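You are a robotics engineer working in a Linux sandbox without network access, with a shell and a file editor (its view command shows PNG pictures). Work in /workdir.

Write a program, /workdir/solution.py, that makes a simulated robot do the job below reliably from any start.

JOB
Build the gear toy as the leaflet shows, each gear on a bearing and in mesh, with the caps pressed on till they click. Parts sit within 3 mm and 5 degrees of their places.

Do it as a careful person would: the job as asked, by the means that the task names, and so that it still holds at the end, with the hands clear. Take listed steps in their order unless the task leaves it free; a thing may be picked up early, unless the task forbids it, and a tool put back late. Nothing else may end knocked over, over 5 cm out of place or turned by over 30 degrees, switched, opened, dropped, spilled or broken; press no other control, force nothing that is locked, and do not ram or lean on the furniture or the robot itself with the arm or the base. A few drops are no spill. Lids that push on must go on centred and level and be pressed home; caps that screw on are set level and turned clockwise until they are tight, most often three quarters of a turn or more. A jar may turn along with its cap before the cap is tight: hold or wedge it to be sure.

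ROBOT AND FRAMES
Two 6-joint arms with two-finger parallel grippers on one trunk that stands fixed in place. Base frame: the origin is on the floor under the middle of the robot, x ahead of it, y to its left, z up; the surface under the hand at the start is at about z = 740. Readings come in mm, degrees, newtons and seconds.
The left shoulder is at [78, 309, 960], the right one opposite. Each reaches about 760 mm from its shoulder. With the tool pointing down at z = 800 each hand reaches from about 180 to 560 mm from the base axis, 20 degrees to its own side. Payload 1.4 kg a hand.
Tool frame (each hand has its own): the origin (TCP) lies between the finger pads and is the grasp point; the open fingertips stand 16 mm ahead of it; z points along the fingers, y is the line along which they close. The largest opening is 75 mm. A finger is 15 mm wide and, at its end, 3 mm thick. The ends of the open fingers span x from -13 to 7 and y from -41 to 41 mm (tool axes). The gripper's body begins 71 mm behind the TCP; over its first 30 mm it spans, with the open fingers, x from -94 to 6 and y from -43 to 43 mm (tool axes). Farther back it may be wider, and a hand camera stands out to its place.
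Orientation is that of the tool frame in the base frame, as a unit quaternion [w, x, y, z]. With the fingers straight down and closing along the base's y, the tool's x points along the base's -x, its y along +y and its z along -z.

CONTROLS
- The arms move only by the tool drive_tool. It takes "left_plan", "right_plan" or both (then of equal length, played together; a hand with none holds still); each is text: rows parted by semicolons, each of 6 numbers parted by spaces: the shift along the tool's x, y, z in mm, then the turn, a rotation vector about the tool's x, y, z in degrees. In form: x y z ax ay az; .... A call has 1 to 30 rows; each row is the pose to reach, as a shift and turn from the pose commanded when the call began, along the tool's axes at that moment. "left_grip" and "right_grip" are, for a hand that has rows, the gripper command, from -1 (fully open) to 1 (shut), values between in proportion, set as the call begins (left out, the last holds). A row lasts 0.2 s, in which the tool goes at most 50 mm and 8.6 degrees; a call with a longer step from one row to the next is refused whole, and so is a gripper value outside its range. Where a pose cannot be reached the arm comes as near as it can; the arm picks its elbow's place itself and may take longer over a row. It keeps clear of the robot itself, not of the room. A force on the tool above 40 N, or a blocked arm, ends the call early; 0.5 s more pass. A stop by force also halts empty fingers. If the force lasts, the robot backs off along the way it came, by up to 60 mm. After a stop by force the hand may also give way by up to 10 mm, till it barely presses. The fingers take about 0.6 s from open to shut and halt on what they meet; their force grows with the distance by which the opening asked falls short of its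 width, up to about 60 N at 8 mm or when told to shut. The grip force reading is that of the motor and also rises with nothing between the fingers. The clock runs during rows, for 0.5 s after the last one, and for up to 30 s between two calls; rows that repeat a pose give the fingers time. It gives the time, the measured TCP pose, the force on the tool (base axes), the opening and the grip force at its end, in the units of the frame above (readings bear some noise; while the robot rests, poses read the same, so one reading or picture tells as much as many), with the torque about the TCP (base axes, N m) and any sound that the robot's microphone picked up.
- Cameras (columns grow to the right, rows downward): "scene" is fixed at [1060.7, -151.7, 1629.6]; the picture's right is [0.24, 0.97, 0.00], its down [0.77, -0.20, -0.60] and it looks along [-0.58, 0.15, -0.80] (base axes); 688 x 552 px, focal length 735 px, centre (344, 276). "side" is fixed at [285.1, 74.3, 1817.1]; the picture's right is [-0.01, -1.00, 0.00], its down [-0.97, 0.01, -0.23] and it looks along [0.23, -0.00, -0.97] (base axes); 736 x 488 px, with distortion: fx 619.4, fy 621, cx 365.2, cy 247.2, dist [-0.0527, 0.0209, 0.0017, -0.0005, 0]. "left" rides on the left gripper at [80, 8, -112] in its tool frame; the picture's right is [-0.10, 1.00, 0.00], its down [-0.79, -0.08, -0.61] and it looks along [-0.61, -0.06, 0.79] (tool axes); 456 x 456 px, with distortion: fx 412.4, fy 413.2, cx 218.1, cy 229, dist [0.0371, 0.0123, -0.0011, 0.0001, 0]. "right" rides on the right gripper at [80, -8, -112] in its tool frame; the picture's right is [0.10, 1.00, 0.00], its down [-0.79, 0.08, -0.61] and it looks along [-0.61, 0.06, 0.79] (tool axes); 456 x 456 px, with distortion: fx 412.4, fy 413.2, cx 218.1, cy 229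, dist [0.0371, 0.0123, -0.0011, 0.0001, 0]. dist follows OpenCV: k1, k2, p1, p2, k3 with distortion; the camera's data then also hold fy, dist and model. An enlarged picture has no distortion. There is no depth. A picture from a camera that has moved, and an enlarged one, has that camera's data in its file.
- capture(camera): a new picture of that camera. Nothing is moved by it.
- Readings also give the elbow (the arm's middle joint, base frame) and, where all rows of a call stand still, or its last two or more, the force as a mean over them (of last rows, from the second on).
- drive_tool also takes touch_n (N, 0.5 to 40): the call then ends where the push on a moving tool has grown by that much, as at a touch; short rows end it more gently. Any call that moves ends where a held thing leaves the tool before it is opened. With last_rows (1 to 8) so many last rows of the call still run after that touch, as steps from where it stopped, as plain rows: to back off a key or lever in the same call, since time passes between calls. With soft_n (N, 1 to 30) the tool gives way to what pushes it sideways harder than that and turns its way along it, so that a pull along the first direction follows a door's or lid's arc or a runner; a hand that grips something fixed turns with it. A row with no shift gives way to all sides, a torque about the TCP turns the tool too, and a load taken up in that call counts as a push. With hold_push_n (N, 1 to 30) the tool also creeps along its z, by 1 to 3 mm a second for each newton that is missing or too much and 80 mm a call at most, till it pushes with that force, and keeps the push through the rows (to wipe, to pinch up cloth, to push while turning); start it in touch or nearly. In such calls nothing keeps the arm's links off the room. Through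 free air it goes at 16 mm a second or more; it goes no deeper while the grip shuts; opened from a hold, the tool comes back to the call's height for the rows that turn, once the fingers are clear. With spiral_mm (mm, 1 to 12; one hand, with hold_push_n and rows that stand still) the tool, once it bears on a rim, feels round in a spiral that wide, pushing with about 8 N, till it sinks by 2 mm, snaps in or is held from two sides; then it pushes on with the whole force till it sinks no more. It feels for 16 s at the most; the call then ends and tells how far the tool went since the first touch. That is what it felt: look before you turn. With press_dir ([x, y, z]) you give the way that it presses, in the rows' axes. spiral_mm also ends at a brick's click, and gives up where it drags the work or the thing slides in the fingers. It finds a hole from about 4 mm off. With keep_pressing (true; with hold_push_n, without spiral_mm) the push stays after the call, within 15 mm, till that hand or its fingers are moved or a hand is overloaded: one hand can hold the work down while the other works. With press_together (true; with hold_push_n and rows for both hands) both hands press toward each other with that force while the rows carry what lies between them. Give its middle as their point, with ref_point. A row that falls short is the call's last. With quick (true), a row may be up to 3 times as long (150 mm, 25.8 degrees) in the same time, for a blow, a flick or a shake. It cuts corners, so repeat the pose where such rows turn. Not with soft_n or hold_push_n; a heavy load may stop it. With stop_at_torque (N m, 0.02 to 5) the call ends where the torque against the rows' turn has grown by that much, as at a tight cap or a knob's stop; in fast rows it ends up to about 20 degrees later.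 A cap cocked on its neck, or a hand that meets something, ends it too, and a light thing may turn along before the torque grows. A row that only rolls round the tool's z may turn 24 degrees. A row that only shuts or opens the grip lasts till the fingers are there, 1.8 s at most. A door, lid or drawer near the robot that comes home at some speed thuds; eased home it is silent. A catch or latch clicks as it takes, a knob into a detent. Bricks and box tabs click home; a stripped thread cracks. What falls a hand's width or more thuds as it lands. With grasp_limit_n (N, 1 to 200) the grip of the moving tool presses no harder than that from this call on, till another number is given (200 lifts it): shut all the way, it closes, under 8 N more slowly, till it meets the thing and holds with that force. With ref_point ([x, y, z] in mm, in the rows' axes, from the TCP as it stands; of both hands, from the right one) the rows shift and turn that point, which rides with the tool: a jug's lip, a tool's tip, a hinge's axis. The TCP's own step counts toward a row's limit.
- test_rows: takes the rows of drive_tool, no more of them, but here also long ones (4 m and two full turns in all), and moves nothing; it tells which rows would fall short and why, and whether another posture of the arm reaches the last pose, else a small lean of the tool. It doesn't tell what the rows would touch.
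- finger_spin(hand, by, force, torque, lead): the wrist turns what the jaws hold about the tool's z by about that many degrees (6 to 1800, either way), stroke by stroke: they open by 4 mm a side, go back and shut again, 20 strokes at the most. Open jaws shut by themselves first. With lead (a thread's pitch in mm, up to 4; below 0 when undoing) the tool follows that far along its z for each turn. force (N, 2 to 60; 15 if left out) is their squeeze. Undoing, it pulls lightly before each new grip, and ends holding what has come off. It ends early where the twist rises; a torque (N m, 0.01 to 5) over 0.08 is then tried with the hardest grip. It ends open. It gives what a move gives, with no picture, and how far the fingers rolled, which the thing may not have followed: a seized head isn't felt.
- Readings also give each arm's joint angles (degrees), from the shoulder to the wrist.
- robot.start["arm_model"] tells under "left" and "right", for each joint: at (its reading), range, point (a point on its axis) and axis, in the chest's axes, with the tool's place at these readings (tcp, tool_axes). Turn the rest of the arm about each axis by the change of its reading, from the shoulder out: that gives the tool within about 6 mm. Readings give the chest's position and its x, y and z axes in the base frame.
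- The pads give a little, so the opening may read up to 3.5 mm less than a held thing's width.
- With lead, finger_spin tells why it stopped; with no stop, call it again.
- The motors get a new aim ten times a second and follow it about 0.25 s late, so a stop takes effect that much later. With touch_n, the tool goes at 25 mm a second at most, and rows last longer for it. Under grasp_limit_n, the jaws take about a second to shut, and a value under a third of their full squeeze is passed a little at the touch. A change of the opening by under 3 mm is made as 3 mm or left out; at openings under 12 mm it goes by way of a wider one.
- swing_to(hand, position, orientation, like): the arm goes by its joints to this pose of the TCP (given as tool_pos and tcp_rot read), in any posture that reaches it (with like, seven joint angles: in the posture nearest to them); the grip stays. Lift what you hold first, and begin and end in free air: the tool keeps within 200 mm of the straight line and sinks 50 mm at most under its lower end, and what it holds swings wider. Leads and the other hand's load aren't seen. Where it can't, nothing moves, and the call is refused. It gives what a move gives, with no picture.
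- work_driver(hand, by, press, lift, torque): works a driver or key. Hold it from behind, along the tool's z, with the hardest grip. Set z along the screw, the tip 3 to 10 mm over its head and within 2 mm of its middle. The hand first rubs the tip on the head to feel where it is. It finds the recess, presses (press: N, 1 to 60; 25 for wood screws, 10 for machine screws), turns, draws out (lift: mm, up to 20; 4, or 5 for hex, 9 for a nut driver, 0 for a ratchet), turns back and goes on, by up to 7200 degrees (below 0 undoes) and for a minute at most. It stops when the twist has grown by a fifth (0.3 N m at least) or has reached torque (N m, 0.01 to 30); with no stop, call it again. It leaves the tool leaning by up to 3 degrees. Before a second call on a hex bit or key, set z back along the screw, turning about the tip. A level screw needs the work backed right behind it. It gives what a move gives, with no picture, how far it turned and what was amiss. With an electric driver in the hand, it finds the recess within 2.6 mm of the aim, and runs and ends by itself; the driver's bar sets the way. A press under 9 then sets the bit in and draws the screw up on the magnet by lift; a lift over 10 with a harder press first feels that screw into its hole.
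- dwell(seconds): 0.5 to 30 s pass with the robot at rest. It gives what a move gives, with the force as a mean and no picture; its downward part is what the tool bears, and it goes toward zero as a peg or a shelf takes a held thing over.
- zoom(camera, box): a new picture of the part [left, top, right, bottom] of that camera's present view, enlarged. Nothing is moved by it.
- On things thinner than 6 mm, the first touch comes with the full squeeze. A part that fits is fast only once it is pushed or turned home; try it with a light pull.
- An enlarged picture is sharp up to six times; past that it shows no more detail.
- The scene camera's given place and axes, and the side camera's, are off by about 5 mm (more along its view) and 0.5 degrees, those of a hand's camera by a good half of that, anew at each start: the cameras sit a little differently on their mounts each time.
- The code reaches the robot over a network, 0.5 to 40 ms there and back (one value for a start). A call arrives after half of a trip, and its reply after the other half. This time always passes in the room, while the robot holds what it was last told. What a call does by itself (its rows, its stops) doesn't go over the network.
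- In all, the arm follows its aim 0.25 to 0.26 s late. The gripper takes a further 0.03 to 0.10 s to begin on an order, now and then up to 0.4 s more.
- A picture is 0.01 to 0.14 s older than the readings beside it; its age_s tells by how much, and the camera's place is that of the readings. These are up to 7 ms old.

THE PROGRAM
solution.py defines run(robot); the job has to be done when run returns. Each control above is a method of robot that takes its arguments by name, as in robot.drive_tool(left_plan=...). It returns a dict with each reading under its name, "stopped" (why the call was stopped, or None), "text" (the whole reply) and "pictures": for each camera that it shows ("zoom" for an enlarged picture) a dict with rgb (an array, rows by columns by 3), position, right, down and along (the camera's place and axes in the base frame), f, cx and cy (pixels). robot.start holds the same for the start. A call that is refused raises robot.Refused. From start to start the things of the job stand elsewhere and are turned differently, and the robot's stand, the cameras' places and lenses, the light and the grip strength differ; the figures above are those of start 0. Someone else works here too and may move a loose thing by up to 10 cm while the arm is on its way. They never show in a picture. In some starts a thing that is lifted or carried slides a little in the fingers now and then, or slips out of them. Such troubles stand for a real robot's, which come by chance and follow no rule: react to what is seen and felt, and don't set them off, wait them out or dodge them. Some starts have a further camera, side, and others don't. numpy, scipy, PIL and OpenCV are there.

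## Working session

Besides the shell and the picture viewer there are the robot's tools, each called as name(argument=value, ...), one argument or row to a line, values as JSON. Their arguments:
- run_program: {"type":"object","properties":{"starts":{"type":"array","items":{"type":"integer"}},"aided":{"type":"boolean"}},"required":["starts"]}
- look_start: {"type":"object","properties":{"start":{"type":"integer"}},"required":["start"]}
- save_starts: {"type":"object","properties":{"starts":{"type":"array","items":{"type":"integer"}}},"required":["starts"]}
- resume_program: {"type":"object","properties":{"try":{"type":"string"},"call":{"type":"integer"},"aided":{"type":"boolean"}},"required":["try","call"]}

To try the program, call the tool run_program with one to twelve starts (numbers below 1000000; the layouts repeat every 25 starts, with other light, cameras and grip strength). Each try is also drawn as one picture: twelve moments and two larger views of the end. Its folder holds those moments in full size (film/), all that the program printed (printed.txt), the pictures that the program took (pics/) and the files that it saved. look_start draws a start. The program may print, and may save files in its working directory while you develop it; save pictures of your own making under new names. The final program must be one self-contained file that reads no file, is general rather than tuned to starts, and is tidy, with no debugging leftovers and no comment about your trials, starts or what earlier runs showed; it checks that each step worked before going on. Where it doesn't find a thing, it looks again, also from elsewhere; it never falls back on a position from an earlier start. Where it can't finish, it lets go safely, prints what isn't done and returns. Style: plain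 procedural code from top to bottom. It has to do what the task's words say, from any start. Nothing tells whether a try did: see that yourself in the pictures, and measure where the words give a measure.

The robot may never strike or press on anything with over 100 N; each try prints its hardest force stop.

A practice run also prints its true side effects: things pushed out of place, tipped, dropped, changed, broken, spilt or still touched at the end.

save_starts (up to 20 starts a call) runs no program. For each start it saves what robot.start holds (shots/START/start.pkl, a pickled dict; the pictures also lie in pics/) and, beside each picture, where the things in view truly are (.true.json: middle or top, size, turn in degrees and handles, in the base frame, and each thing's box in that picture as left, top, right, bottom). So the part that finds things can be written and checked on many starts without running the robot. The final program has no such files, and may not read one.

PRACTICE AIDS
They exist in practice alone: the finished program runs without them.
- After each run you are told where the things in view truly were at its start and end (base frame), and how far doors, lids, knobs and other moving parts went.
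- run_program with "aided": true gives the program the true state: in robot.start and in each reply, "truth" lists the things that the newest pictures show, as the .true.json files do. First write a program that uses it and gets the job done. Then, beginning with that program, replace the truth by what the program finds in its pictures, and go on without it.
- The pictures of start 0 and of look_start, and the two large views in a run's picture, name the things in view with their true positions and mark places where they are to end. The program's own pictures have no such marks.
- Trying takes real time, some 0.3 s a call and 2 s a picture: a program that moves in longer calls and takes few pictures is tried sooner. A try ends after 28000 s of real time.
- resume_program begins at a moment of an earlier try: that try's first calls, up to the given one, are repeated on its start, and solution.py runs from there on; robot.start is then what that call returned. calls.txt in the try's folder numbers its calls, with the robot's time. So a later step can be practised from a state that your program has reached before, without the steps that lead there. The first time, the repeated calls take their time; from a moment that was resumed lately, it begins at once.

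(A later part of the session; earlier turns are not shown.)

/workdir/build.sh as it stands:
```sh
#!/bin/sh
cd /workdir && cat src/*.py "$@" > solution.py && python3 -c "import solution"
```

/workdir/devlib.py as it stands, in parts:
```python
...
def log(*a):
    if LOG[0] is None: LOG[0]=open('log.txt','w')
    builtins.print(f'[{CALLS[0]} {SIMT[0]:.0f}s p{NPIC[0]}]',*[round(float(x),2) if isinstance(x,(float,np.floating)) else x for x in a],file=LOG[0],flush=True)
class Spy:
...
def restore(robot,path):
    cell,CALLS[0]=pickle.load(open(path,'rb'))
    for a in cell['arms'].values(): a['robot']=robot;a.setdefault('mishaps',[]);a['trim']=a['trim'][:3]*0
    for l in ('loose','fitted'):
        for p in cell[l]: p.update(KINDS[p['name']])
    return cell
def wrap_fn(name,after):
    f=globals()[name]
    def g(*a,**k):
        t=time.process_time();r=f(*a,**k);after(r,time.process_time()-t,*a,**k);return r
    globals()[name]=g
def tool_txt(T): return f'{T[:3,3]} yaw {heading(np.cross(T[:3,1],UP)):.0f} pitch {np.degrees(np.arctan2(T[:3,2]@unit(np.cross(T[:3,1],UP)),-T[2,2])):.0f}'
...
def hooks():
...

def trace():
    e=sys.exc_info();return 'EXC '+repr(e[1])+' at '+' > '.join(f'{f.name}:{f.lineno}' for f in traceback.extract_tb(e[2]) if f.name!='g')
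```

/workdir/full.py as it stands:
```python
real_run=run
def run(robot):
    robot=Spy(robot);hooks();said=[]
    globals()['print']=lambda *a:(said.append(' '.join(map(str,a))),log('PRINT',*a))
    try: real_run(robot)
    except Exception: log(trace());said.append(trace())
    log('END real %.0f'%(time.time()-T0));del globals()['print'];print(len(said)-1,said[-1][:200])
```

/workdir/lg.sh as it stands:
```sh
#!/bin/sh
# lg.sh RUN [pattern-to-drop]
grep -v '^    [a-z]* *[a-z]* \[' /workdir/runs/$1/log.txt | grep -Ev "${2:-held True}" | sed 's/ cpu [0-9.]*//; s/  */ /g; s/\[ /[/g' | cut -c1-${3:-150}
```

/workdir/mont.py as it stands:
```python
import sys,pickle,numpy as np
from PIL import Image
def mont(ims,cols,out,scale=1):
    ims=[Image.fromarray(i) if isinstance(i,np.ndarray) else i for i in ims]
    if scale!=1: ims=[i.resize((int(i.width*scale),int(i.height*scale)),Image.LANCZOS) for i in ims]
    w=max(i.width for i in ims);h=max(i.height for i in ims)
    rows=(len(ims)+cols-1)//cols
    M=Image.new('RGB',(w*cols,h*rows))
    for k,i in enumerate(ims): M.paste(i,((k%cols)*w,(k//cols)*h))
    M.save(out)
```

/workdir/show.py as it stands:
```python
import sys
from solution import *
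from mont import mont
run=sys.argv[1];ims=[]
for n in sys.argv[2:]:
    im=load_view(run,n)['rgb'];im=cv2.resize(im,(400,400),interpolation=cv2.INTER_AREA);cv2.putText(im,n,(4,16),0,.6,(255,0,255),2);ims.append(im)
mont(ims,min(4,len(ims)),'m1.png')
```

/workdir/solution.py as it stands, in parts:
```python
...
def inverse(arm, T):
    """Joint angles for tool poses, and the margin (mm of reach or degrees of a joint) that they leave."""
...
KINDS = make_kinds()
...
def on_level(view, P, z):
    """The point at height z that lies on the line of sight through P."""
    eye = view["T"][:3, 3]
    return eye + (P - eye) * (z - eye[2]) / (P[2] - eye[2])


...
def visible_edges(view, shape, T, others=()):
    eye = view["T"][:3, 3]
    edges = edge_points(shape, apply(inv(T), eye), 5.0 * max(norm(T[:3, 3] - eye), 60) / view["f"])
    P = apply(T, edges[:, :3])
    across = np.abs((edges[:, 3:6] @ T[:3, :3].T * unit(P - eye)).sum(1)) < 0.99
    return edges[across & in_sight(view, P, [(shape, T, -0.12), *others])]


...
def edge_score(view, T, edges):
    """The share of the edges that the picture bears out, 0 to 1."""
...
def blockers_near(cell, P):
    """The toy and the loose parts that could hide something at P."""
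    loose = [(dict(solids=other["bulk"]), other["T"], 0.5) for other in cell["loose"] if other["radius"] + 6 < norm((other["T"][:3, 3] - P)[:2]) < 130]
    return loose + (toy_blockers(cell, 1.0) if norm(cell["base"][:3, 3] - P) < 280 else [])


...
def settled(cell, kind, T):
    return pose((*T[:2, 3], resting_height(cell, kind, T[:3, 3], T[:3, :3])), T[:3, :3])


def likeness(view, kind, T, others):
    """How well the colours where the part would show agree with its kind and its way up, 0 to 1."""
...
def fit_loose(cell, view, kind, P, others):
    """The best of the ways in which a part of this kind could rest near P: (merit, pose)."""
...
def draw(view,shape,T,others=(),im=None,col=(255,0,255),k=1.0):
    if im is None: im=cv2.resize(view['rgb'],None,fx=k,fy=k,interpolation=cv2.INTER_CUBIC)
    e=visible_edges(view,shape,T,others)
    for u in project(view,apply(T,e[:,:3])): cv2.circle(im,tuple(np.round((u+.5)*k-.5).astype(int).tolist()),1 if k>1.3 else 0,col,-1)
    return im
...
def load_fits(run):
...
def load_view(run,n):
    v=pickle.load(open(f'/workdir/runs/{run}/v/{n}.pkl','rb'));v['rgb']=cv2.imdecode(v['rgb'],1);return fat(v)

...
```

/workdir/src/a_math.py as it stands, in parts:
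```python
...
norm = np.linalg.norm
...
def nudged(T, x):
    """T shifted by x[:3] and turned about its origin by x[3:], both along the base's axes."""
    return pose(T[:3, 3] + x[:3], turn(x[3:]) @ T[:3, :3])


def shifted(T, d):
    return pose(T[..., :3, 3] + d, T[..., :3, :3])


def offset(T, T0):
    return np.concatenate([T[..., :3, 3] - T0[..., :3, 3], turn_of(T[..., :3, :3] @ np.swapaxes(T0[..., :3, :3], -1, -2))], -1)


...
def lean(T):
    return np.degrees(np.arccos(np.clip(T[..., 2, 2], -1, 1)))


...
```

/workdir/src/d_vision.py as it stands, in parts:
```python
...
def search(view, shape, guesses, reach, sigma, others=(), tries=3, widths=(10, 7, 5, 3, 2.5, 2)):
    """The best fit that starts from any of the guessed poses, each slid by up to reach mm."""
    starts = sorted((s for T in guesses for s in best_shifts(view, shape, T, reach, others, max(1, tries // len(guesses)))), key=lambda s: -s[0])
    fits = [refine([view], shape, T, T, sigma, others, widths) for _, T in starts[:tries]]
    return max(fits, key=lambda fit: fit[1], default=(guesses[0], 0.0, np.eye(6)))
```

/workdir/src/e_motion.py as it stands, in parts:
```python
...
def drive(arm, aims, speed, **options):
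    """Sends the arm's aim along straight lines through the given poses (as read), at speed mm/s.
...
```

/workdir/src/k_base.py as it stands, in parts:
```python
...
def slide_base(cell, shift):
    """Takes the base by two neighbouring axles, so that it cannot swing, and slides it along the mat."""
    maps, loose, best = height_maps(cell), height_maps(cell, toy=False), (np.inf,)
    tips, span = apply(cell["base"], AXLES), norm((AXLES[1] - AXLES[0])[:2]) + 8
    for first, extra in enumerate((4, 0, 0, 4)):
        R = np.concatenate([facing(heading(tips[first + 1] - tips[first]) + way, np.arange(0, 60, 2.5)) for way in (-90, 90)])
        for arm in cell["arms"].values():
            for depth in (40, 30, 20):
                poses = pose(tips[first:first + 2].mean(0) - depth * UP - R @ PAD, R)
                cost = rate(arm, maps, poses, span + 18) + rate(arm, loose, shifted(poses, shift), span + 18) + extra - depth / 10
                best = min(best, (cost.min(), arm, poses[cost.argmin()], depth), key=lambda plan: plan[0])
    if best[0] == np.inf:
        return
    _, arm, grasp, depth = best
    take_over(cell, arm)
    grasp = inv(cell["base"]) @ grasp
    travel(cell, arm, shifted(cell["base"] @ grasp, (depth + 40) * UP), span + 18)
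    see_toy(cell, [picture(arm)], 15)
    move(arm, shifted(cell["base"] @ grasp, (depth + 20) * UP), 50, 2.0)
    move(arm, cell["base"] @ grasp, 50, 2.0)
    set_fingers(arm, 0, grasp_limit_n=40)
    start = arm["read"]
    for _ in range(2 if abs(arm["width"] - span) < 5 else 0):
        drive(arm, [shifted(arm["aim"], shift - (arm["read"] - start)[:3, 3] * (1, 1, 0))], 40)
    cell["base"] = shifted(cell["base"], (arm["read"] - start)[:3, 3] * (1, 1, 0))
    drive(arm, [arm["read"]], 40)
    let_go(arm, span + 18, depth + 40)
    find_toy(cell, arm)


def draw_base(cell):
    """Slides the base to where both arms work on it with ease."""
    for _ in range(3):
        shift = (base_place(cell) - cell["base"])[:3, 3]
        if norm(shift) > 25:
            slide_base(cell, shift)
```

View /workdir/runs/033_start9/film.png

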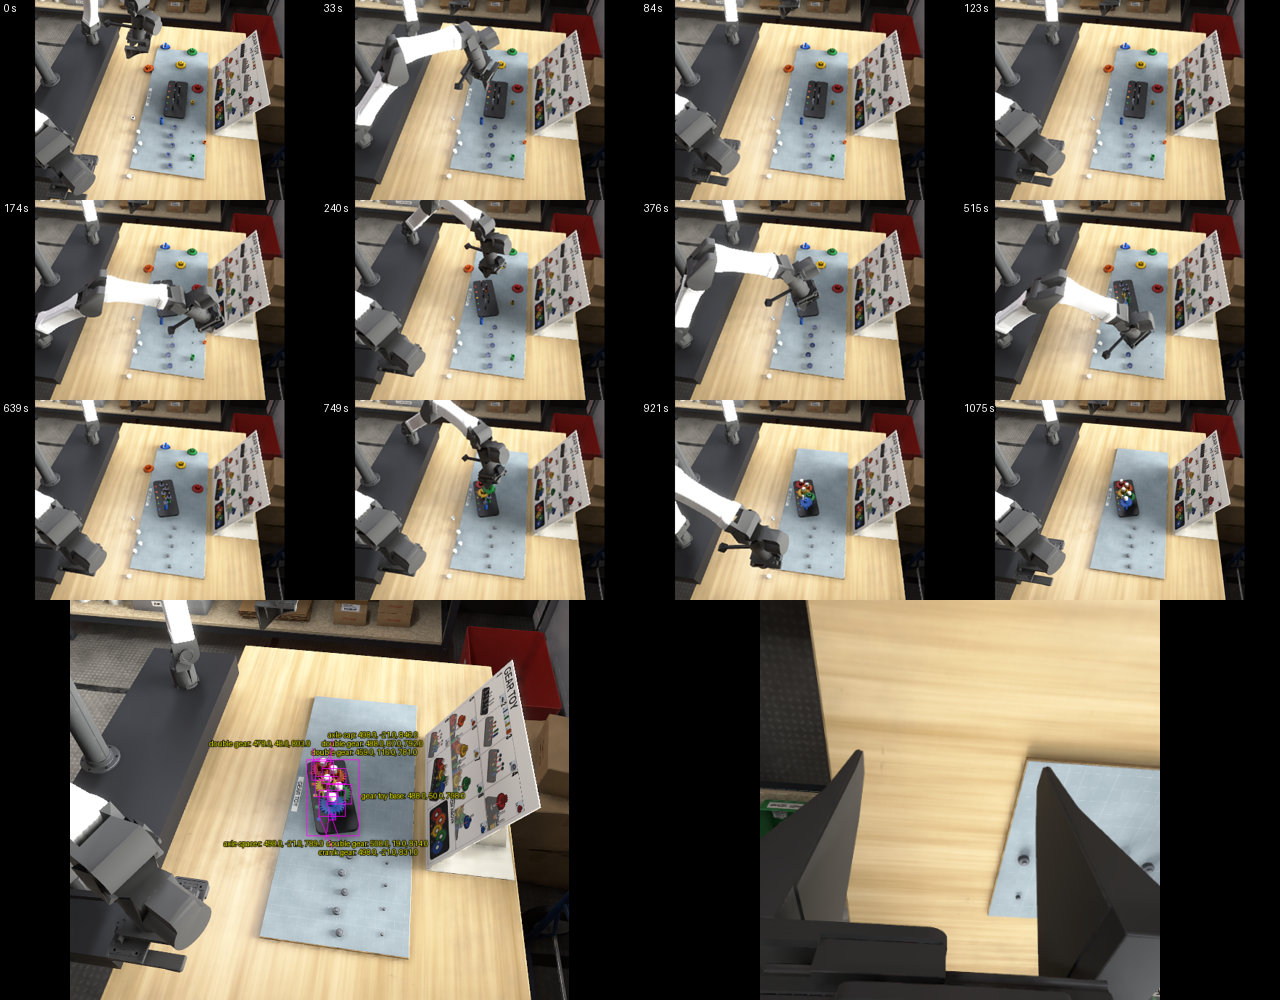

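```bash
cd /workdir && for r in 012_start0 020_start6 020_start10 026_start2 027_start2 028_start0 028_start1 028_start4 028_start5 028_start8; do echo == $r; grep -E 'TOY|BASE|left the tool' runs/$r/log.txt | head -5| sed 's/  */ /g' | cut -c1-110; done; sed -n 112,118p runs/033_start9/calls.txt | cut -c1-420; python3 show.py 033_start9 52 53
```

```text
== 012_start0
[120 111s p54] BASE [447.3 -5.6 745.4] 71.99
== 020_start6
== 020_start10
== 026_start2
== 027_start2
[102 98s p46] BASE [533.1 1.2 749.2] -90.12 goal [440. 0. 749.2] mat [528. 0. 749.2]
[116 118s p48] TOY [443.4 7.1 749.2] -58.22 sc 0.18 0.99
[130 139s p50] TOY [419.5 1.9 749.2] -72.1 sc 0.18 0.00
[144 161s p52] TOY [420.4 -0.2 749.2] -72.69 sc 0.03 0.00
[157 178s p54] TOY [421.3 0.6 749.2] -73.05 sc 0.04 0.00
== 028_start0
[104 89s p50] BASE [556.6 -9. 748.4] 92.02 goal [450. 0. 748.4] mat [532. 8. 748.4]
[118 110s p52] TOY [451.5 -1.4 748.4] 89.94 sc 0.69 0.99
[118 110s p52] BASE [451.5 -1.4 748.4] 89.94 goal [450. 0. 748.4] mat [532. 8. 748.4]
[118 110s p52] BASE [451.5 -1.4 748.4] 89.94 goal [450. 0. 748.4] mat [532. 8. 748.4]
[180 176s p71] TOY [451.6 -3.9 748.4] 89.86 sc 0.23 0.98
== 028_start1
[143 130s p74] BASE [538.8 104.6 749.1] -89.41 goal [470. 70. 749.1] mat [536. 102. 749.1]
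[155 147s p76] TOY [478.6 77.5 749.1] -80.45 sc 0.09 0.99
[155 147s p76] BASE [478.6 77.5 749.1] -80.45 goal [470. 70. 749.1] mat [536. 102. 749.1]
[155 147s p76] BASE [478.6 77.5 749.1] -80.45 goal [470. 70. 749.1] mat [536. 102. 749.1]
[319 315s p140] TOY [480. 79.9 749.1] -80.23 sc 0.25 0.72
== 028_start4
[107 90s p51] BASE [550.7 -51.7 748.4] -90.22 goal [470. 0. 748.4] mat [548. -52. 748.4]
[120 111s p53] TOY [478.3 -5.6 748.4] -98.82 sc 0.68 0.98
[120 111s p53] BASE [478.3 -5.6 748.4] -98.82 goal [480. 0. 748.4] mat [548. -52. 748.4]
[120 111s p53] BASE [478.3 -5.6 748.4] -98.82 goal [480. 0. 748.4] mat [548. -52. 748.4]
[160 157s p61] TOY [501. -25.4 748.4] -99.11 sc 0.27 0.81
== 028_start5
[102 89s p46] BASE [ 601.1 -116.9 747. ] 76.8 goal [480. -60. 747.] mat [534. -96. 747.]
[115 110s p48] TOY [486.3 -64. 747. ] 74.61 sc 0.22 0.99
[115 110s p48] BASE [486.3 -64. 747. ] 74.61 goal [480. -50. 747.] mat [534. -96. 747.]
[115 110s p48] BASE [486.3 -64. 747. ] 74.61 goal [480. -50. 747.] mat [534. -96. 747.]
[458 412s p151] TOY [486.9 -66. 747. ] 74.33 sc 0.36 0.64
== 028_start8
[112 102s p51] BASE [596.7 -11.8 748.2] 112.61 goal [500. 0. 748.2] mat [540. -4. 748.2]
[128 124s p53] TOY [505.2 -7.4 748.2] 107.47 sc 0.73 0.99
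[128 124s p53] BASE [505.2 -7.4 748.2] 107.47 goal [490. 0. 748.2] mat [540. -4. 748.2]
[128 124s p53] BASE [505.2 -7.4 748.2] 107.47 goal [490. 0. 748.2] mat [540. -4. 748.2]
112 130.6 s drive_tool
113 131.4 s drive_tool
114 133.3 s drive_tool
115 135.2 s drive_tool
116 139.2 s drive_tool
117 139.9 s drive_tool
118 140.7 s drive_toolgrep: runs/020_start10/log.txt: No such file or directory
```

```bash
cd /workdir && python3 - <<'E'
def sub(f,a,b,n=1):
    p='src/'+f;s=open(p).read();assert s.count(a)>=1,(f,a);open(p,'w').write(s.replace(a,b,n))
sub('k_base.py','''    for _ in range(2 if abs(arm["width"] - span) < 5 else 0):
        drive(arm, [shifted(arm["aim"], shift - (arm["read"] - start)[:3, 3] * (1, 1, 0))], 40)
''','''    for share in np.linspace(0, 1, 2 + int(norm(shift) / 15))[1:]:
        miss = offset(shifted(start, share * shift), arm["read"]) * (1, 1, 0, 0, 0, 1)
        if abs(arm["width"] - span) > 4 or drive(arm, [nudged(arm["aim"], miss)], 40)["stopped"]:
            break
''')
E
cat > x_drag.py <<'E'
def run(robot):
    robot=Spy(robot);hooks();cell=restore(robot,'/workdir/runs/033_start9/cp_0.pkl')
    wrap_fn('drive',lambda r,t,arm,*a,**k:log(tool_txt(arm['tool']),'aim-read',offset(arm['aim'],arm['read']),'F',arm['force'],'T',np.array(r[arm['hand']+'_torque'])*10,'w',arm['width'],r[arm['hand']+'_finger_force']))
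    try: draw_base(cell)
    except Exception: log(trace())
E
python3 - <<'E'
s=open('/workdir/full.py').read()
a=s.index('def trace');b=s.index('real_run')
open('/workdir/devlib.py','a').write('\n'+s[a:b]);open('/workdir/full.py','w').write(s[b:])
E
./build.sh devlib.py x_drag.py; grep -c . runs/033_start9/calls.txt; grep CHECKP runs/033_start9/log.txt | head -2
```

```text
1021
[108 123s p51] CHECKPOINT 0 real 134
[206 238s p75] CHECKPOINT 1 real 312Traceback (most recent call last):
  File "<stdin>", line 2, in <module>
ValueError: substring not found
```

resume_program(
  try="033_start9",
  call=108,
)

```text
start 9: the program ran to its end; ended at 166 s after 32 calls; force stops 0; side effects: none; picture: runs/034_start9/film.png
truly, at the start (base frame, mm): gear toy base middle [540.0, 50.0, 798.0], turned -90.0 degrees; skate bearing middle [550.0, -110.0, 760.0], turned -90.0 degrees; double gear middle [640.0, 134.0, 762.0], turned -100.0 degrees; axle spacer middle [685.0, -163.0, 754.0], turned 49.0 degrees; skate bearing middle [538.0, -155.0, 760.0], turned -90.0 degrees; double gear middle [367.0, 241.0, 758.0], turned -113.0 degrees; axle spacer middle [620.0, 37.0, 760.0], turned 126.0 degrees; skate bearing middle [550.0, -200.0, 760.0], turned -90.0 degrees; double gear middle [540.0, 290.0, 762.0], turned -16.0 degrees; axle spacer middle [637.0, -245.0, 765.0], turned 9.0 degrees; skate bearing middle [538.0, -245.0, 760.0], turned -90.0 degrees; double gear middle [595.0, 407.0, 762.0], turned -31.0 degrees; axle spacer middle [488.0, -94.0, 771.0], turned 176.0 degrees; skate bearing middle [550.0, -290.0, 760.0], turned -90.0 degrees; crank gear middle [435.0, 437.0, 765.0], turned -117.0 degrees; axle cap middle [353.0,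 -83.0, 747.0], turned 45.0 degrees
truly, at the end (base frame, mm): gear toy base middle [490.0, 50.0, 798.0], turned -75.0 degrees; skate bearing middle [550.0, -110.0, 760.0], turned -90.0 degrees; double gear middle [640.0, 134.0, 762.0], turned -100.0 degrees; axle spacer middle [685.0, -163.0, 754.0], turned 49.0 degrees; skate bearing middle [538.0, -155.0, 760.0], turned -90.0 degrees; double gear middle [367.0, 241.0, 758.0], turned -113.0 degrees; axle spacer middle [620.0, 37.0, 760.0], turned 126.0 degrees; skate bearing middle [550.0, -200.0, 760.0], turned -90.0 degrees; double gear middle [540.0, 290.0, 762.0], turned -16.0 degrees; axle spacer middle [637.0, -245.0, 765.0], turned 9.0 degrees; skate bearing middle [538.0, -245.0, 760.0], turned -90.0 degrees; double gear middle [595.0, 407.0, 762.0], turned -31.0 degrees; axle spacer middle [488.0, -94.0, 771.0], turned 176.0 degrees; skate bearing middle [550.0, -290.0, 760.0], turned -90.0 degrees; crank gear middle [435.0, 437.0, 765.0], turned -117.0 degrees; axle cap middle [353.0, -83.0, 747.0], turned 45.0 degrees
```

```bash
cd /workdir && ./lg.sh 034_start9 XX 200 | tail -34; cat full.py | head -5; tail -3 devlib.py
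```

```text
[110 129s p0] [531.9 64.7 869.7] yaw -30 pitch 25 aim-read [0.9 -0.5 -2.1 -0. -0.3 -0.3] F [-1.7 0.8 1. ] T [0.2 0.3 0. ] w 67.0 0.0
[112 131s p1] [532.8 65.2 844. ] yaw -30 pitch 25 aim-read [1. 0. 0.1 0.1 -0.1 0.3] F [-4.3 1.9 0.1] T [0. -0.5 0.2] w 67.0 0.1
[113 132s p1] [533.6 63.6 849.3] yaw -30 pitch 25 aim-read [0.4 0.2 0.8 -0. 0.2 0.3] F [-1.3 2.3 -1.3] T [-0.4 -0.4 -0.4] w 67.0 0.0
[114 133s p1] [533. 64.4 789.1] yaw -30 pitch 25 aim-read [0.8 -0.1 -2.8 -0.1 0. 0.1] F [0.7 -0.4 0.2] T [0.1 0.3 -0.1] w 67.0 0.0
[115 135s p1] [532.7 65.3 787.6] yaw -30 pitch 25 aim-read [1.1 -1. -1.3 -0.2 0.1 0. ] F [2.6 -1.4 3. ] T [1.7 1. -0.3] w 48.7 35.2
[116 136s p1] [530.3 61.8 788.2] yaw -30 pitch 27 aim-read [-9. 0.1 -2.5 0.6 1.9 0.5] F [6.9 2.2 1.6] T [-4.9 5. -2.2] w 48.7 35.0
[117 137s p1] [515.3 63.6 789.3] yaw -26 pitch 28 aim-read [-16.1 -3. -3.9 0.8 3.2 -3.3] F [8.1 2.9 0.6] T [-7.5 1.7 2.6] w 48.9 35.6
[118 139s p1] [488.9 69.7 786.9] yaw -34 pitch 25 aim-read [-9.4 -14.3 -0.7 -3.8 2.7 0.1] F [4.9 3.4 1.1] T [0.5 -1.6 -3.9] w 44.1 27.0
[119 141s p1] STOPPED stopped in row 3 (left hand): the held thing left the tool; the commanded pose is now the measured one
[119 141s p1] [493.7 85.5 787.8] yaw -32 pitch 25 aim-read [0. 0. 0. 0. 0. 0.] F [2.7 1.7 2.5] T [-3.4 4.7 -0.1] w 8.0 35.0
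[120 143s p1] [496.7 95.1 790.5] yaw -31 pitch 24 aim-read [-3. -9.7 -2.7 -2. 0.6 -1.4] F [-1.6 8.6 7.4] T [-7.6 0.1 -1. ] w 66.1 0.1
[121 145s p1] [495.7 92.1 873.1] yaw -31 pitch 24 aim-read [1.8 2.4 2.3 0.6 -0.2 0.4] F [1.6 -1.3 -0.3] T [-0.7 -0.4 -0.3] w 66.8 0.0
[122 145s p1] [497.4 89.8 887.2] yaw -31 pitch 25 aim-read [-1.1 1.8 2.6 0.3 0. 0.2] F [1. -1.1 -0.8] T [-0.1 0. 0.5] w 66.8 0.0
[123 147s p1] [362.1 87. 983.5] yaw -0 pitch 5 aim-read [-0.2 0.2 2.1 -0.1 -0.1 0.5] F [0.3 0.3 -0.8] T [0. 0.1 -0.3] w 66.8 0.1
[124 147s p2] TOY [506.8 37.7 749.9] -77.35 sc 0.16 0.00
[124 147s p2] SLID [-76.4 -14.6 0. ]
[124 147s p2] BASE [506.8 37.7 749.9] -77.35 goal [480. 40. 749.9] mat [536. 42. 749.9]
[125 150s p2] [497.2 56. 882.3] yaw -18 pitch 25 aim-read [2.9 1.2 -1.4 0.3 -0.3 0.3] F [-1.6 0.6 0.4] T [-0.2 0.4 0.3] w 66.8 0.0
[126 151s p2] [497.8 54.7 870.9] yaw -18 pitch 25 aim-read [1.8 1.6 -2.2 0.1 0. 0.5] F [0.2 0.1 2. ] T [-0.2 0.4 -0.5] w 66.8 0.1
[128 152s p3] [497.8 56.8 847.9] yaw -17 pitch 25 aim-read [2.4 2.3 -1.3 0.3 0. 0.5] F [-4.6 2.4 -0.2] T [0. -0.4 0.2] w 66.8 0.1
[129 153s p3] [499.5 56.3 849.5] yaw -17 pitch 25 aim-read [1.4 2.5 -1. 0.5 0.2 -0. ] F [-1.2 1.4 -1.1] T [0.2 -0.2 0. ] w 66.8 0.0
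[130 153s p3] [498.2 59.1 846.3] yaw -17 pitch 25 aim-read [1.7 2.3 -0.8 0.3 -0. 0.2] F [0.4 -0.8 -0.3] T [0.4 -0.1 0.2] w 66.8 0.0
[131 155s p3] [498.7 57.9 786.2] yaw -17 pitch 25 aim-read [0.8 2.5 -1.4 0.2 0. 0.3] F [-1.5 0.8 1.6] T [0.1 0.2 -0.2] w 66.8 0.0
[132 157s p3] [498.7 58.2 785.3] yaw -17 pitch 25 aim-read [0.8 2.3 -0.5 0. -0.1 0.3] F [-3.8 2.7 -0.2] T [-1.3 -1.2 -0.6] w 48.7 34.9
[133 158s p3] [495.9 55.5 786.3] yaw -17 pitch 27 aim-read [-9.4 6.1 -2.3 1. 2.4 0.2] F [8.7 -2.9 0.3] T [2.3 1.5 -1.1] w 48.7 35.7
[134 160s p3] [476. 59.4 785.5] yaw -16 pitch 28 aim-read [-12.7 7. -1.4 1.5 2.8 -0.6] F [7.3 -2.8 0.3] T [0.8 0. 0.5] w 48.7 35.3
[135 161s p3] [475.9 59.9 784.9] yaw -16 pitch 28 aim-read [0.1 -0.5 0.6 -0.1 -0.1 -0.2] F [0.3 1.5 0.4] T [-3. -0.6 0.4] w 48.7 35.3
[136 162s p3] [475.4 58.8 784.9] yaw -16 pitch 28 aim-read [0.6 0.6 0.6 -0. -0.1 0.1] F [1.4 -0.8 1. ] T [0.5 0.1 0.2] w 66.8 0.0
[137 163s p3] [477.1 58.5 866. ] yaw -16 pitch 28 aim-read [-0.6 1.6 1.8 0.1 -0. 0. ] F [0.2 1.2 -1.8] T [0.1 -0.3 0.2] w 66.8 0.1
[138 164s p3] [477.9 58.2 878.7] yaw -16 pitch 28 aim-read [0.1 1.7 2.2 0.1 -0.1 -0.1] F [-1.3 0.6 -1.9] T [-0.2 -0.3 0.3] w 66.8 0.1
[139 166s p3] [354.5 80.4 981.3] yaw -0 pitch 5 aim-read [-1. 1.7 2.3 0. 0.2 0.3] F [0. -0.1 -1.9] T [-0.2 -0.4 0.1] w 66.8 0.1
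[140 166s p4] TOY [486.2 42.2 749.9] -75.28 sc 0.17 0.00
[140 166s p4] SLID [-26.8 2.3 0. ]
[140 166s p4] BASE [486.2 42.2 749.9] -75.28 goal [480. 40. 749.9] mat [536. 42. 749.9]
real_run=run
def run(robot):
    robot=Spy(robot);hooks();said=[]
    globals()['print']=lambda *a:(said.append(' '.join(map(str,a))),log('PRINT',*a))
    try: real_run(robot)

def trace():
    e=sys.exc_info();return 'EXC '+repr(e[1])+' at '+' > '.join(f'{f.name}:{f.lineno}' for f in traceback.extract_tb(e[2]) if f.name!='g')
```

```bash
cd /workdir && cat > slips.py <<'E'
import re,sys,numpy as np
for run in sys.argv[1:]:
    G=None;out=[]
    for l in open(f'runs/{run}/log.txt'):
        m=re.search(r'G \[(.*?)\]',l)
        if not m: continue
        g=np.array(m[1].split(),float)
        if 'picked' in l: name=l.split('picked')[1].split('[')[0].split()[1:]
        elif G is not None and np.linalg.norm(g-G)>1.0: out.append(f"{' '.join(name)}@{l.split(']')[0][1:].split()[0]} {np.round(g-G,1)}")
        G=g
    print(run,out)
E
python3 slips.py 033_start9 033_start1 028_start5 027_start2 028_start4 028_start8; ./lg.sh 033_start1 | grep -B4 -A3 TROUBLE | grep -v -E 'TOY|SURVEY|PRINT|CHECK|BASE' | cut -c1-150
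```

```text
033_start9 ['yellow spacer@227 [-0.6 -0.1  0.9]', 'red gear@636 [ 0.5  0.2 -0.9]']
033_start1 []
028_start5 ['blue spacer@241 [ 0.9 -0.2 -1.7]', 'blue spacer@244 [-0.7  0.1  1. ]', 'red gear@478 [ 0.7  0.  -1.1]', 'red gear@483 [-0.6  0.   1. ]']
027_start2 []
028_start4 []
028_start8 []
[134 152s p59] PLAN orange spacer [658.3 104.5 754.9] lean 1 m 0.98 left [652.3 107. 768.1] yaw -23 pitch 40 goal (0, 180)
[137 162s p60] look 0.0 from plan [-2.5 -2.5 7.2] lean 3 
[137 162s p60] TROUBLE the orange spacer is not where it was at advance > pick
[146 175s p63] identify [634.8 153.5 758.4] ['orange spacer'] -> orange spacer [638.3 153.3 754.9] lean 0 m 0.97
--
[226 266s p86] SEAT yellow spacer rise -0.2 felt 0.26 spin -0.0 sc 0.65 0.93 base [480.7 77.4 749. ] -83
[226 266s p86] PLAN green spacer [633.6 -290.4 748.4] lean 89 m 0.63 right [631.4 -295.7 758.9] yaw -112 pitch -35 goal (0, 180)
[232 282s p87] look 0.33 from plan [5.5 8.6 0.7] lean 92 
[232 282s p87] TROUBLE the green spacer is not where it was at advance > pick
[241 297s p90] identify [578.7 -497.3 758.4] ['green spacer'] -> green spacer [603.8 -501.2 748.9] lean 92 m 0.44
--
[488 566s p160] SEAT bearing rise -0.02 felt -12.12 spin -0.0 sc 0.75 0.89 base [477.2 80.9 748.6] -83
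[488 566s p160] PLAN bearing [541.9 -157.6 761.1] lean 1 m 0.83 right [538.5 -160.1 774.5] yaw 38 pitch 25 goal seat
[492 573s p161] look 0.0 from plan [-1.3 4.4 -6.5] lean 3 
[492 573s p161] TROUBLE the bearing is not where it was at advance > pick
--
[915 964s p302] SEAT cap rise -0.1 felt -0.59 spin -0.0 sc 0.75 0.81 base [481.9 79.1 748.9] -83
[915 964s p302] PLAN cap [392.7 47. 758.6] lean 92 m 0.40 right [391.7 39.4 767. ] yaw 82 pitch 50 goal (0,)
[920 976s p303] look 0.23 from plan [2.4 2.2 0.6] lean 1 
[920 976s p303] TROUBLE the cap is not where it was at advance > pick
```

```bash
cd /workdir && ./lg.sh 033_start1 | sed -n '/PLAN green spacer/,/SEAT green/p' | grep -v -E 'TOY|SURVEY|PRINT|CHECK|BASE|sight' | cut -c1-150 | head -24;  ./lg.sh 033_start1 | grep -A7 -E 'TROUBLE the (bearing|cap)' | grep -v -E 'TOY|SURVEY|PRINT|CHECK|BASE|sight' | cut -c1-150; python3 show.py 033_start1 87 90 161 303
```

```text
[226 266s p86] PLAN green spacer [633.6 -290.4 748.4] lean 89 m 0.63 right [631.4 -295.7 758.9] yaw -112 pitch -35 goal (0, 180)
[232 282s p87] look 0.33 from plan [5.5 8.6 0.7] lean 92 
[232 282s p87] TROUBLE the green spacer is not where it was at advance > pick
[241 297s p90] identify [578.7 -497.3 758.4] ['green spacer'] -> green spacer [603.8 -501.2 748.9] lean 92 m 0.44
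[242 297s p91] identify [629.3 -286.9 758.4] ['green spacer'] -> green spacer [637.3 -286.5 748.4] lean 89 m 0.51
[243 297s p92] identify [576.8 -516.6 758.4] ['green spacer'] -> green spacer [583. -515.3 748.6] lean 89 m 0.27
[244 297s p93] identify [615. -532. 758.4] ['cap', 'bearing'] -> cap [622.1 -535.7 747.7] lean 2 m 0.22
[245 297s p94] identify [564. -507. 758.4] ['cap', 'bearing'] -> cap [566.9 -512.1 747.7] lean 2 m 0.17
[246 297s p95] identify [590. -531. 758.4] ['cap', 'bearing'] -> cap [595.8 -536.1 747.4] lean 0 m 0.25
[246 297s p95] PLAN green spacer [637.3 -286.5 748.4] lean 89 m 0.51 right [634.4 -293.6 758. ] yaw 68 pitch 50 goal (0, 180)
[249 308s p96] look 0.65 from plan [3.1 3.9 -8.5] lean 90 
[255 315s p97] picked True green spacer [640.4 -282.6 748.3] lean 90 m 0.51 w 14.5 G [0.8 0.1 13.6]
[263 331s p98] identify [340.5 -138.7 757.4] ['green spacer'] -> green spacer [341.4 -139. 757. ] lean 1 m 0.84
[263 331s p98] PLAN green spacer [341.4 -139. 757. ] lean 1 m 0.84 left [339.4 -135.5 773.9] yaw -60 pitch 25 goal seat
[268 344s p99] look 0.93 from plan [2.9 -5.3 -2.3] lean 0 
[275 350s p100] picked True green spacer [344.4 -144.3 756.9] lean 0 m 0.84 w 14.9 G [1.8 0.1 17.3]
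[295 366s p106] press 60.85 -> -0.64 Fz 5 8 3 1 1 0 0 3 end [-1.2 0.5 3.7]
[299 369s p108] SEAT green spacer rise 0.18 felt -0.64 spin 0.0 sc 0.73 0.78 base [480.3 76.9 749.1] -83
[492 573s p161] TROUBLE the bearing is not where it was at advance > pick
[498 580s p162] PLAN bearing [531.6 -201.3 761.1] lean 1 m 0.84 right [527.7 -199.6 774.5] yaw -23 pitch 25 goal seat
[501 585s p163] look 0.81 from plan [5. 9.9 -5. ] lean 1 
[501 585s p163] picked False bearing [536.6 -191.4 761. ] lean 1 m 0.84 w 33.8 G [0. 0. 0.]
[501 585s p163] PLAN bearing [536.6 -191.4 761. ] lean 1 m 0.84 right [534. -194.7 774.5] yaw 53 pitch 25 goal seat
--
[920 976s p303] TROUBLE the cap is not where it was at advance > pick
[925 984s p304] PLAN cap [347.1 -43.9 749.7] lean 93 m 0.70 right [350.9 -47.7 759.1] yaw -45 pitch -32 goal (0,)
[928 991s p305] look 0.51 from plan [-5.4 0.9 1. ] lean 92 
[934 997s p306] picked True cap [341.7 -43. 749.6] lean 92 m 0.70 w 16.8 G [0.3 -0.2 12.3]
[941 1006s p307] identify [440.8 -78.9 758.8] ['cap'] -> cap [443. -79.8 756.4] lean 0 m 0.67
```

View /workdir/m1.png

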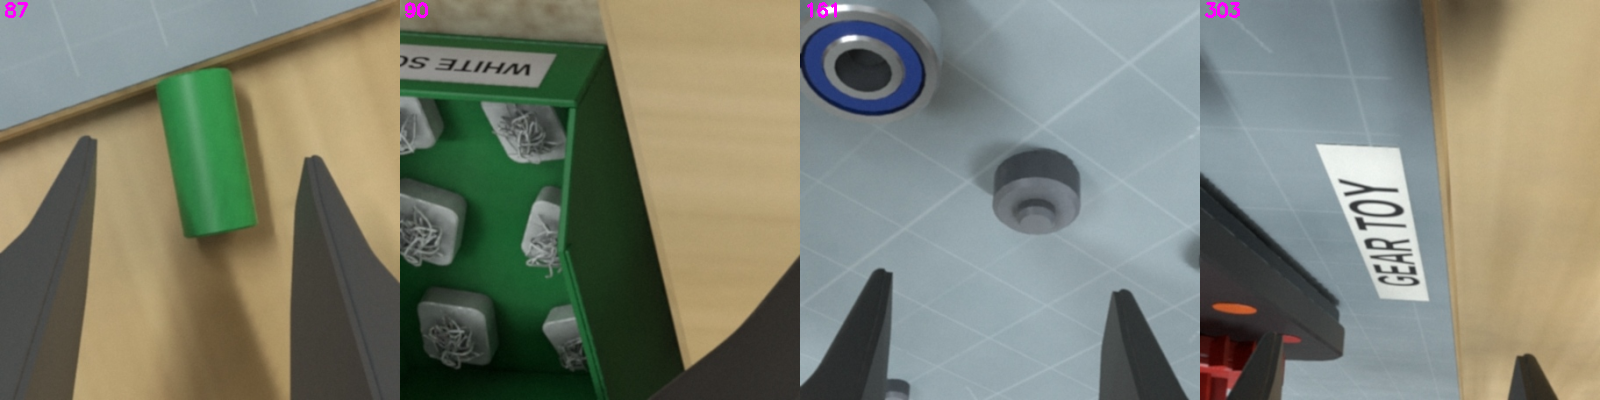

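```bash
cd /workdir && grep -E 'identify.*-> (bearing|cap)' runs/033_start1/log.txt | head -32 | sed 's/  */ /g; s/identify.*->//; s/cpu.*//' | awk '{printf "%s | ", $0} NR%2==0{print ""}'; grep -E 'PLAN bearing|look .*lean [0-9] ' runs/033_start1/log.txt | sed -n 8,24p | sed 's/  */ /g' | cut -c1-100
cat > t26.py <<'E'
from solution import *
import sys
F=load_fits(sys.argv[1]);ims=[]
for n in map(int,sys.argv[2:]):
    r=max((r for r in F if r['n']==n),key=lambda r:r['merit']);v=load_view(sys.argv[1],n);k=KINDS[r['name']]
    m,T=fit_loose(r['cell'],v,k,r['P'],blockers_near(r['cell'],r['P']));e=visible_edges(v,k['shape'],T)
    print(n,r['name'],'merit %.2f'%m,'score %.2f'%edge_score(v,T,e),'like %.2f'%likeness(v,k,T,()),T[:3,3],settled(r['cell'],k,T)[2,3])
    ims.append(cv2.resize(draw(v,k['shape'],T,k=1.4),(500,500)))
cv2.imwrite('m1.png',np.hstack(ims)[...,::-1])
E
python3 t26.py 033_start1 87 91 305
```

```text
[76 97s p25]  cap [ 455.5 -183. 756.5] lean 1 m 0.76  | [77 97s p26]  cap [ 518.4 -590.9 747.5] lean 1 m 0.31  | 
[78 97s p27]  bearing [ 541.9 -157.6 761.1] lean 1 m 0.83  | [79 97s p28]  bearing [ 531.6 -201.3 761.1] lean 1 m 0.84  | 
[80 97s p29]  cap [ 545.8 -589.8 747.6] lean 1 m 0.25  | [84 101s p32]  cap [ 397.5 -136.6 756.5] lean 1 m 0.85  | 
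[85 101s p33]  bearing [ 552.2 -238.6 761. ] lean 1 m 0.84  | [89 104s p36]  cap [355.6 -8.3 747.4] lean 0 m 0.89  | 
[90 104s p37]  bearing [538.1 -99.4 760.9] lean 0 m 0.83  | [91 104s p38]  bearing [ 550.7 -144. 760.9] lean 0 m 0.90  | 
[92 104s p39]  cap [346.5 -44.8 749.5] lean 91 m 0.36  | [93 104s p40]  bearing [549.4 -54.3 760.9] lean 0 m 0.86  | 
[94 104s p41]  cap [ 462.3 -170.1 756.4] lean 1 m 0.76  | [100 112s p45]  cap [346.6 -43.5 749.4] lean 91 m 0.42  | 
[113 124s p54]  cap [347.1 -43.9 749.7] lean 93 m 0.70  | [117 129s p56]  cap [ 290.8 -116.9 747.4] lean 0 m 0.83  | 
[118 129s p57]  cap [392.7 47. 758.6] lean 92 m 0.40  | [244 297s p93]  cap [ 622.1 -535.7 747.7] lean 2 m 0.22  | 
[245 297s p94]  cap [ 566.9 -512.1 747.7] lean 2 m 0.17  | [246 297s p95]  cap [ 595.8 -536.1 747.4] lean 0 m 0.25  | 
[365 436s p127]  bearing [319.9 40.5 744. ] lean 1 m 0.82  | [416 493s p140]  bearing [318.9 40.6 744. ] lean 1 m 0.84  | 
[941 1006s p307]  cap [443. -79.8 756.4] lean 0 m 0.67  | [352 419s p125] look 0.74 from plan [-2.4 -2.3 -4.6] lean 1 
[365 436s p127] PLAN bearing [319.9 40.5 744. ] lean 1 m 0.82 left [318.1 42.2 759.6] yaw -45 pitch 
[370 447s p128] look 0.82 from plan [ 3.3 -6.5 -1.5] lean 0 
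[398 469s p137] PLAN bearing [538.1 -99.4 760.9] lean 0 m 0.83 right [ 534.8 -100.3 774.3] yaw 15 pi
[403 479s p138] look 0.79 from plan [-2.5 -2.4 -4.9] lean 0 
[416 493s p140] PLAN bearing [318.9 40.6 744. ] lean 1 m 0.84 left [317.1 42.4 759.6] yaw -45 pitch 
[421 504s p141] look 0.81 from plan [ 4.5 -5.4 -1.5] lean 0 
[451 529s p150] PLAN bearing [ 550.7 -144. 760.9] lean 0 m 0.90 right [ 548.6 -147.6 774.3] yaw 60 p
[456 539s p151] look 0.82 from plan [-1.9 -1. -5.6] lean 1 
[488 566s p160] PLAN bearing [ 541.9 -157.6 761.1] lean 1 m 0.83 right [ 538.5 -160.1 774.5] yaw 38 
[492 573s p161] look 0.0 from plan [-1.3 4.4 -6.5] lean 3 
[498 580s p162] PLAN bearing [ 531.6 -201.3 761.1] lean 1 m 0.84 right [ 527.7 -199.6 774.5] yaw -23
[501 585s p163] look 0.81 from plan [ 5. 9.9 -5. ] lean 1 
[501 585s p163] PLAN bearing [ 536.6 -191.4 761. ] lean 1 m 0.84 right [ 534. -194.7 774.5] yaw 53 p
[505 590s p164] look 0.91 from plan [ 1.5 0.8 -6.6] lean 0 
[539 616s p175] PLAN bearing [ 552.2 -238.6 761. ] lean 1 m 0.84 right [ 548.8 -238.6 774.4] yaw 0 p
[543 622s p176] look 0.76 from plan [-3.3 2. -5. ] lean 1 
87 green spacer merit 0.32 score 0.52 like 0.62 [ 639.1 -281.7  748.9] 748.8811831964684
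91 green spacer merit 0.49 score 0.54 like 0.94 [ 637.1 -286.5  748.7] 748.5508580383713
305 cap merit 0.50 score 0.71 like 0.70 [341.7 -43.  750.6] 749.5590700812959
```

View /workdir/m1.png

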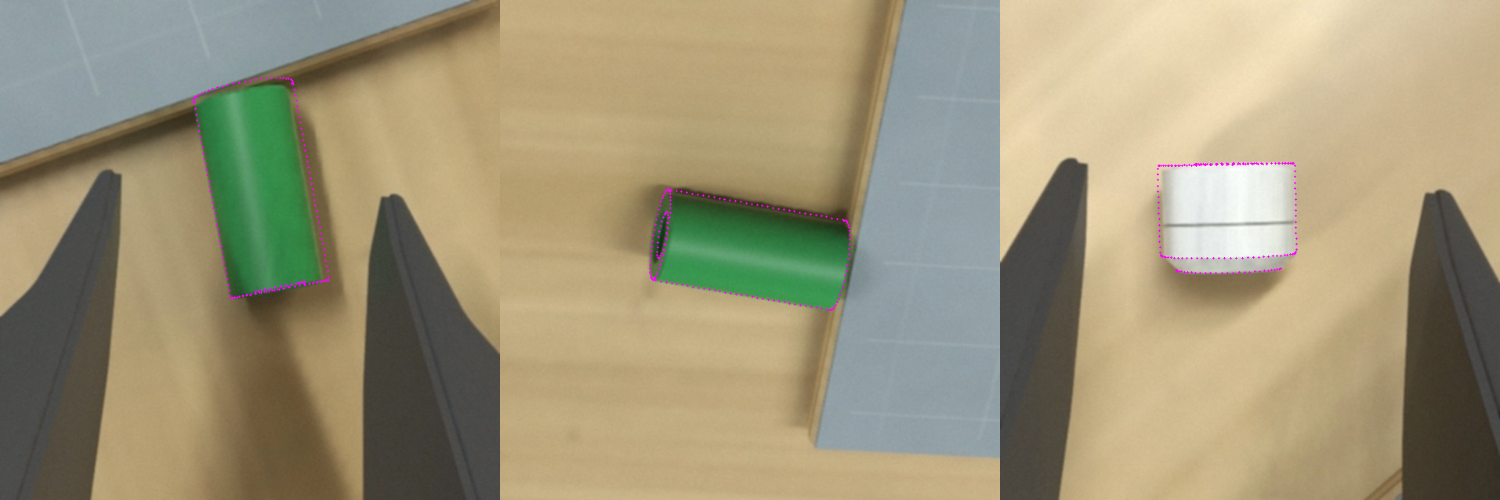

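```bash
cd /workdir && cat > t27.py <<'E'
import re,sys,numpy as np
for run in sys.argv[1:]:
    o=[]
    for l in open(f'runs/{run}/log.txt'):
        m=re.search(r'PLAN (.*?) \[(.*?)\] lean.* (left|right) \[.*yaw (\S+) pitch (\S+)',l)
        if m: P=np.array(m[2].split(),float);h=m[3];pit=float(m[5])
        m=re.search(r'look (\S+) from plan \[(.*?)\]',l)
        if m and float(m[1])>.55: o.append((h,np.hypot(P[0]-60,abs(P[1]-(300 if h=='left' else -300))),P[1],pit,float(m[2].split()[2])))
    print(run)
    for h in('left','right'): print('  ',h,' '.join('%.0f/%.0f:%.0f'%(r[1],r[2],r[4]) for r in sorted(o,key=lambda r:r[1]) if r[0]==h))
E
python3 t27.py 027_start2 028_start5 028_start4 033_start1 033_start9
```

```text
027_start2
   left 365/380:-3 395/1:-0 439/175:-2 464/285:-3 561/363:-4 595/148:-2 649/2:-2
   right 294/-348:-2 355/-234:-3 373/-144:-2 396/-297:-3 430/-156:-3 444/-350:-5 469/-296:-3 476/-207:-3 482/-341:-3 483/-251:-3 498/-162:-3 568/-182:-3 590/-243:-4
028_start5
   left 339/239:3 443/360:1 446/-61:4 454/224:-0 499/130:-0 624/65:-1
   right 319/-477:1 341/-286:0 342/-242:0 343/-384:-0 392/-512:-0 472/-305:-1 482/-394:-1 486/-259:-1 487/-350:-1 504/-440:-2 525/-319:-3 543/-272:-3 556/104:1 565/119:2 565/117:2 593/-302:-2 615/-334:-2
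028_start4
   left 356/104:-0 395/3:-1 396/1:-2 397/-0:1 407/44:-2 411/-20:-1 411/-20:-2 421/259:-3 506/253:0
   right 488/-350:-3 489/-258:-3 498/-305:-3 506/-395:-3 506/-213:-3 549/-333:-3 633/-317:-2 638/-150:-1 669/-24:1
033_start1
   left 338/82:-0 349/413:0 366/41:-2 367/40:-2 367/41:-2 423/288:0 427/-8:-2 477/-117:-1 490/462:1 521/-139:-2 539/-80:-2 552/-137:-2 587/247:-1 597/153:-3 622/451:-0
   right 423/-170:-3 464/-138:-6 482/-201:-5 489/-191:-7 496/-239:-5 515/-144:-6 518/-99:-5 548/-54:-5 577/-286:-8 631/-22:-7
033_start9
   left 312/235:-1 364/45:-2 366/42:-4 367/40:-2 367/39:-2 368/40:-3 371/35:-2 376/30:-3 377/30:-4 396/430:-1 477/283:-2 487/-92:-2 541/404:-2 568/-163:-0 601/128:-1 619/32:-4
   right 333/-258:-2 335/-361:-2 354/-221:-2 467/-103:-4 476/-253:-3 482/-301:-3 487/-168:-4 489/-212:-4 519/-115:-3 575/-253:-6 634/-172:-5
```

```bash
cd /workdir && cat > t28.py <<'E'
from solution import *
run='033_start1';F=load_fits(run);cell=restore(None,f'runs/{run}/cp_3.pkl')
for n in (87,91,96,305):
    r=max((r for r in F if r['n']==n),key=lambda r:r['merit']);v=load_view(run,n);k=KINDS[r['name']];arm=cell['arms'][v['hand']]
    print(n,'q',inverse(arm,v['read'])[0],'eye',v['T'][:3,3],'f',v['f'])
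    for dz in (0,-8,-16,-24):
        T=shifted(r['T'],on_level(v,r['T'][:3,3],r['T'][2,3]+dz)-r['T'][:3,3])
        T,s,_=search(v,k['shape'],[T],5,(10,10,10,5,5,10));print('   ',dz,'%.2f'%s,T[:3,3],'%.0f'%lean(T))
print([a['error'] for a in cell['arms'].values()])
E
python3 t28.py
```

```text
87 q [-12.4 -16.7  30.4  66.6  32.2 103.1] eye [ 626.6 -289.3  923.1] f 987.0
    0 0.67 [ 639.2 -281.9  743.2] 92
    -8 0.67 [ 639.2 -281.9  743.2] 92
    -16 0.66 [ 639.2 -282.2  737.5] 92
    -24 0.66 [ 639.2 -282.2  737.5] 92
91 q [ -5.2 -71.4  65.4  88.1  -1.4  -4.8] eye [ 309.2 -343.  1094.5] f 2478.3
    0 0.54 [ 634.9 -286.9  751. ] 89
    -8 0.48 [ 644.  -285.8  741.7] 89
    -16 0.44 [ 644.2 -285.2  741.6] 85
    -24 0.49 [ 656.8 -284.3  728.7] 90
96 q [ -8.8 -20.5  31.5  60.4  46.1 -68.9] eye [ 587.2 -424.7  794.3] f 872.8
    0 0.84 [ 640.6 -281.9  739.7] 90
    -8 0.84 [ 640.6 -281.8  739.6] 90
    -16 0.43 [ 657.8 -244.6  724.8] 90
    -24 0.36 [ 659.5 -226.3  715.1] 91
305 q [ 24.  -41.2  77.7  63.7  27.8  66.3] eye [338.  -46.3 928.3] f 1223.1
    0 0.71 [341.6 -43.  751. ] 92
    -8 0.71 [341.6 -43.  751. ] 92
    -16 0.71 [341.6 -43.  751. ] 92
    -24 0.66 [340.9 -42.4 724.7] 92
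[array([-0.2,  0.8, -0.5,  2.3,  2.1, -0.8,  6.6, -1.4, -0.8]), array([-0.1, -0. , -0.4,  0.4,  2.6, -1.9, -6.6,  1.4, -1.4])]
```

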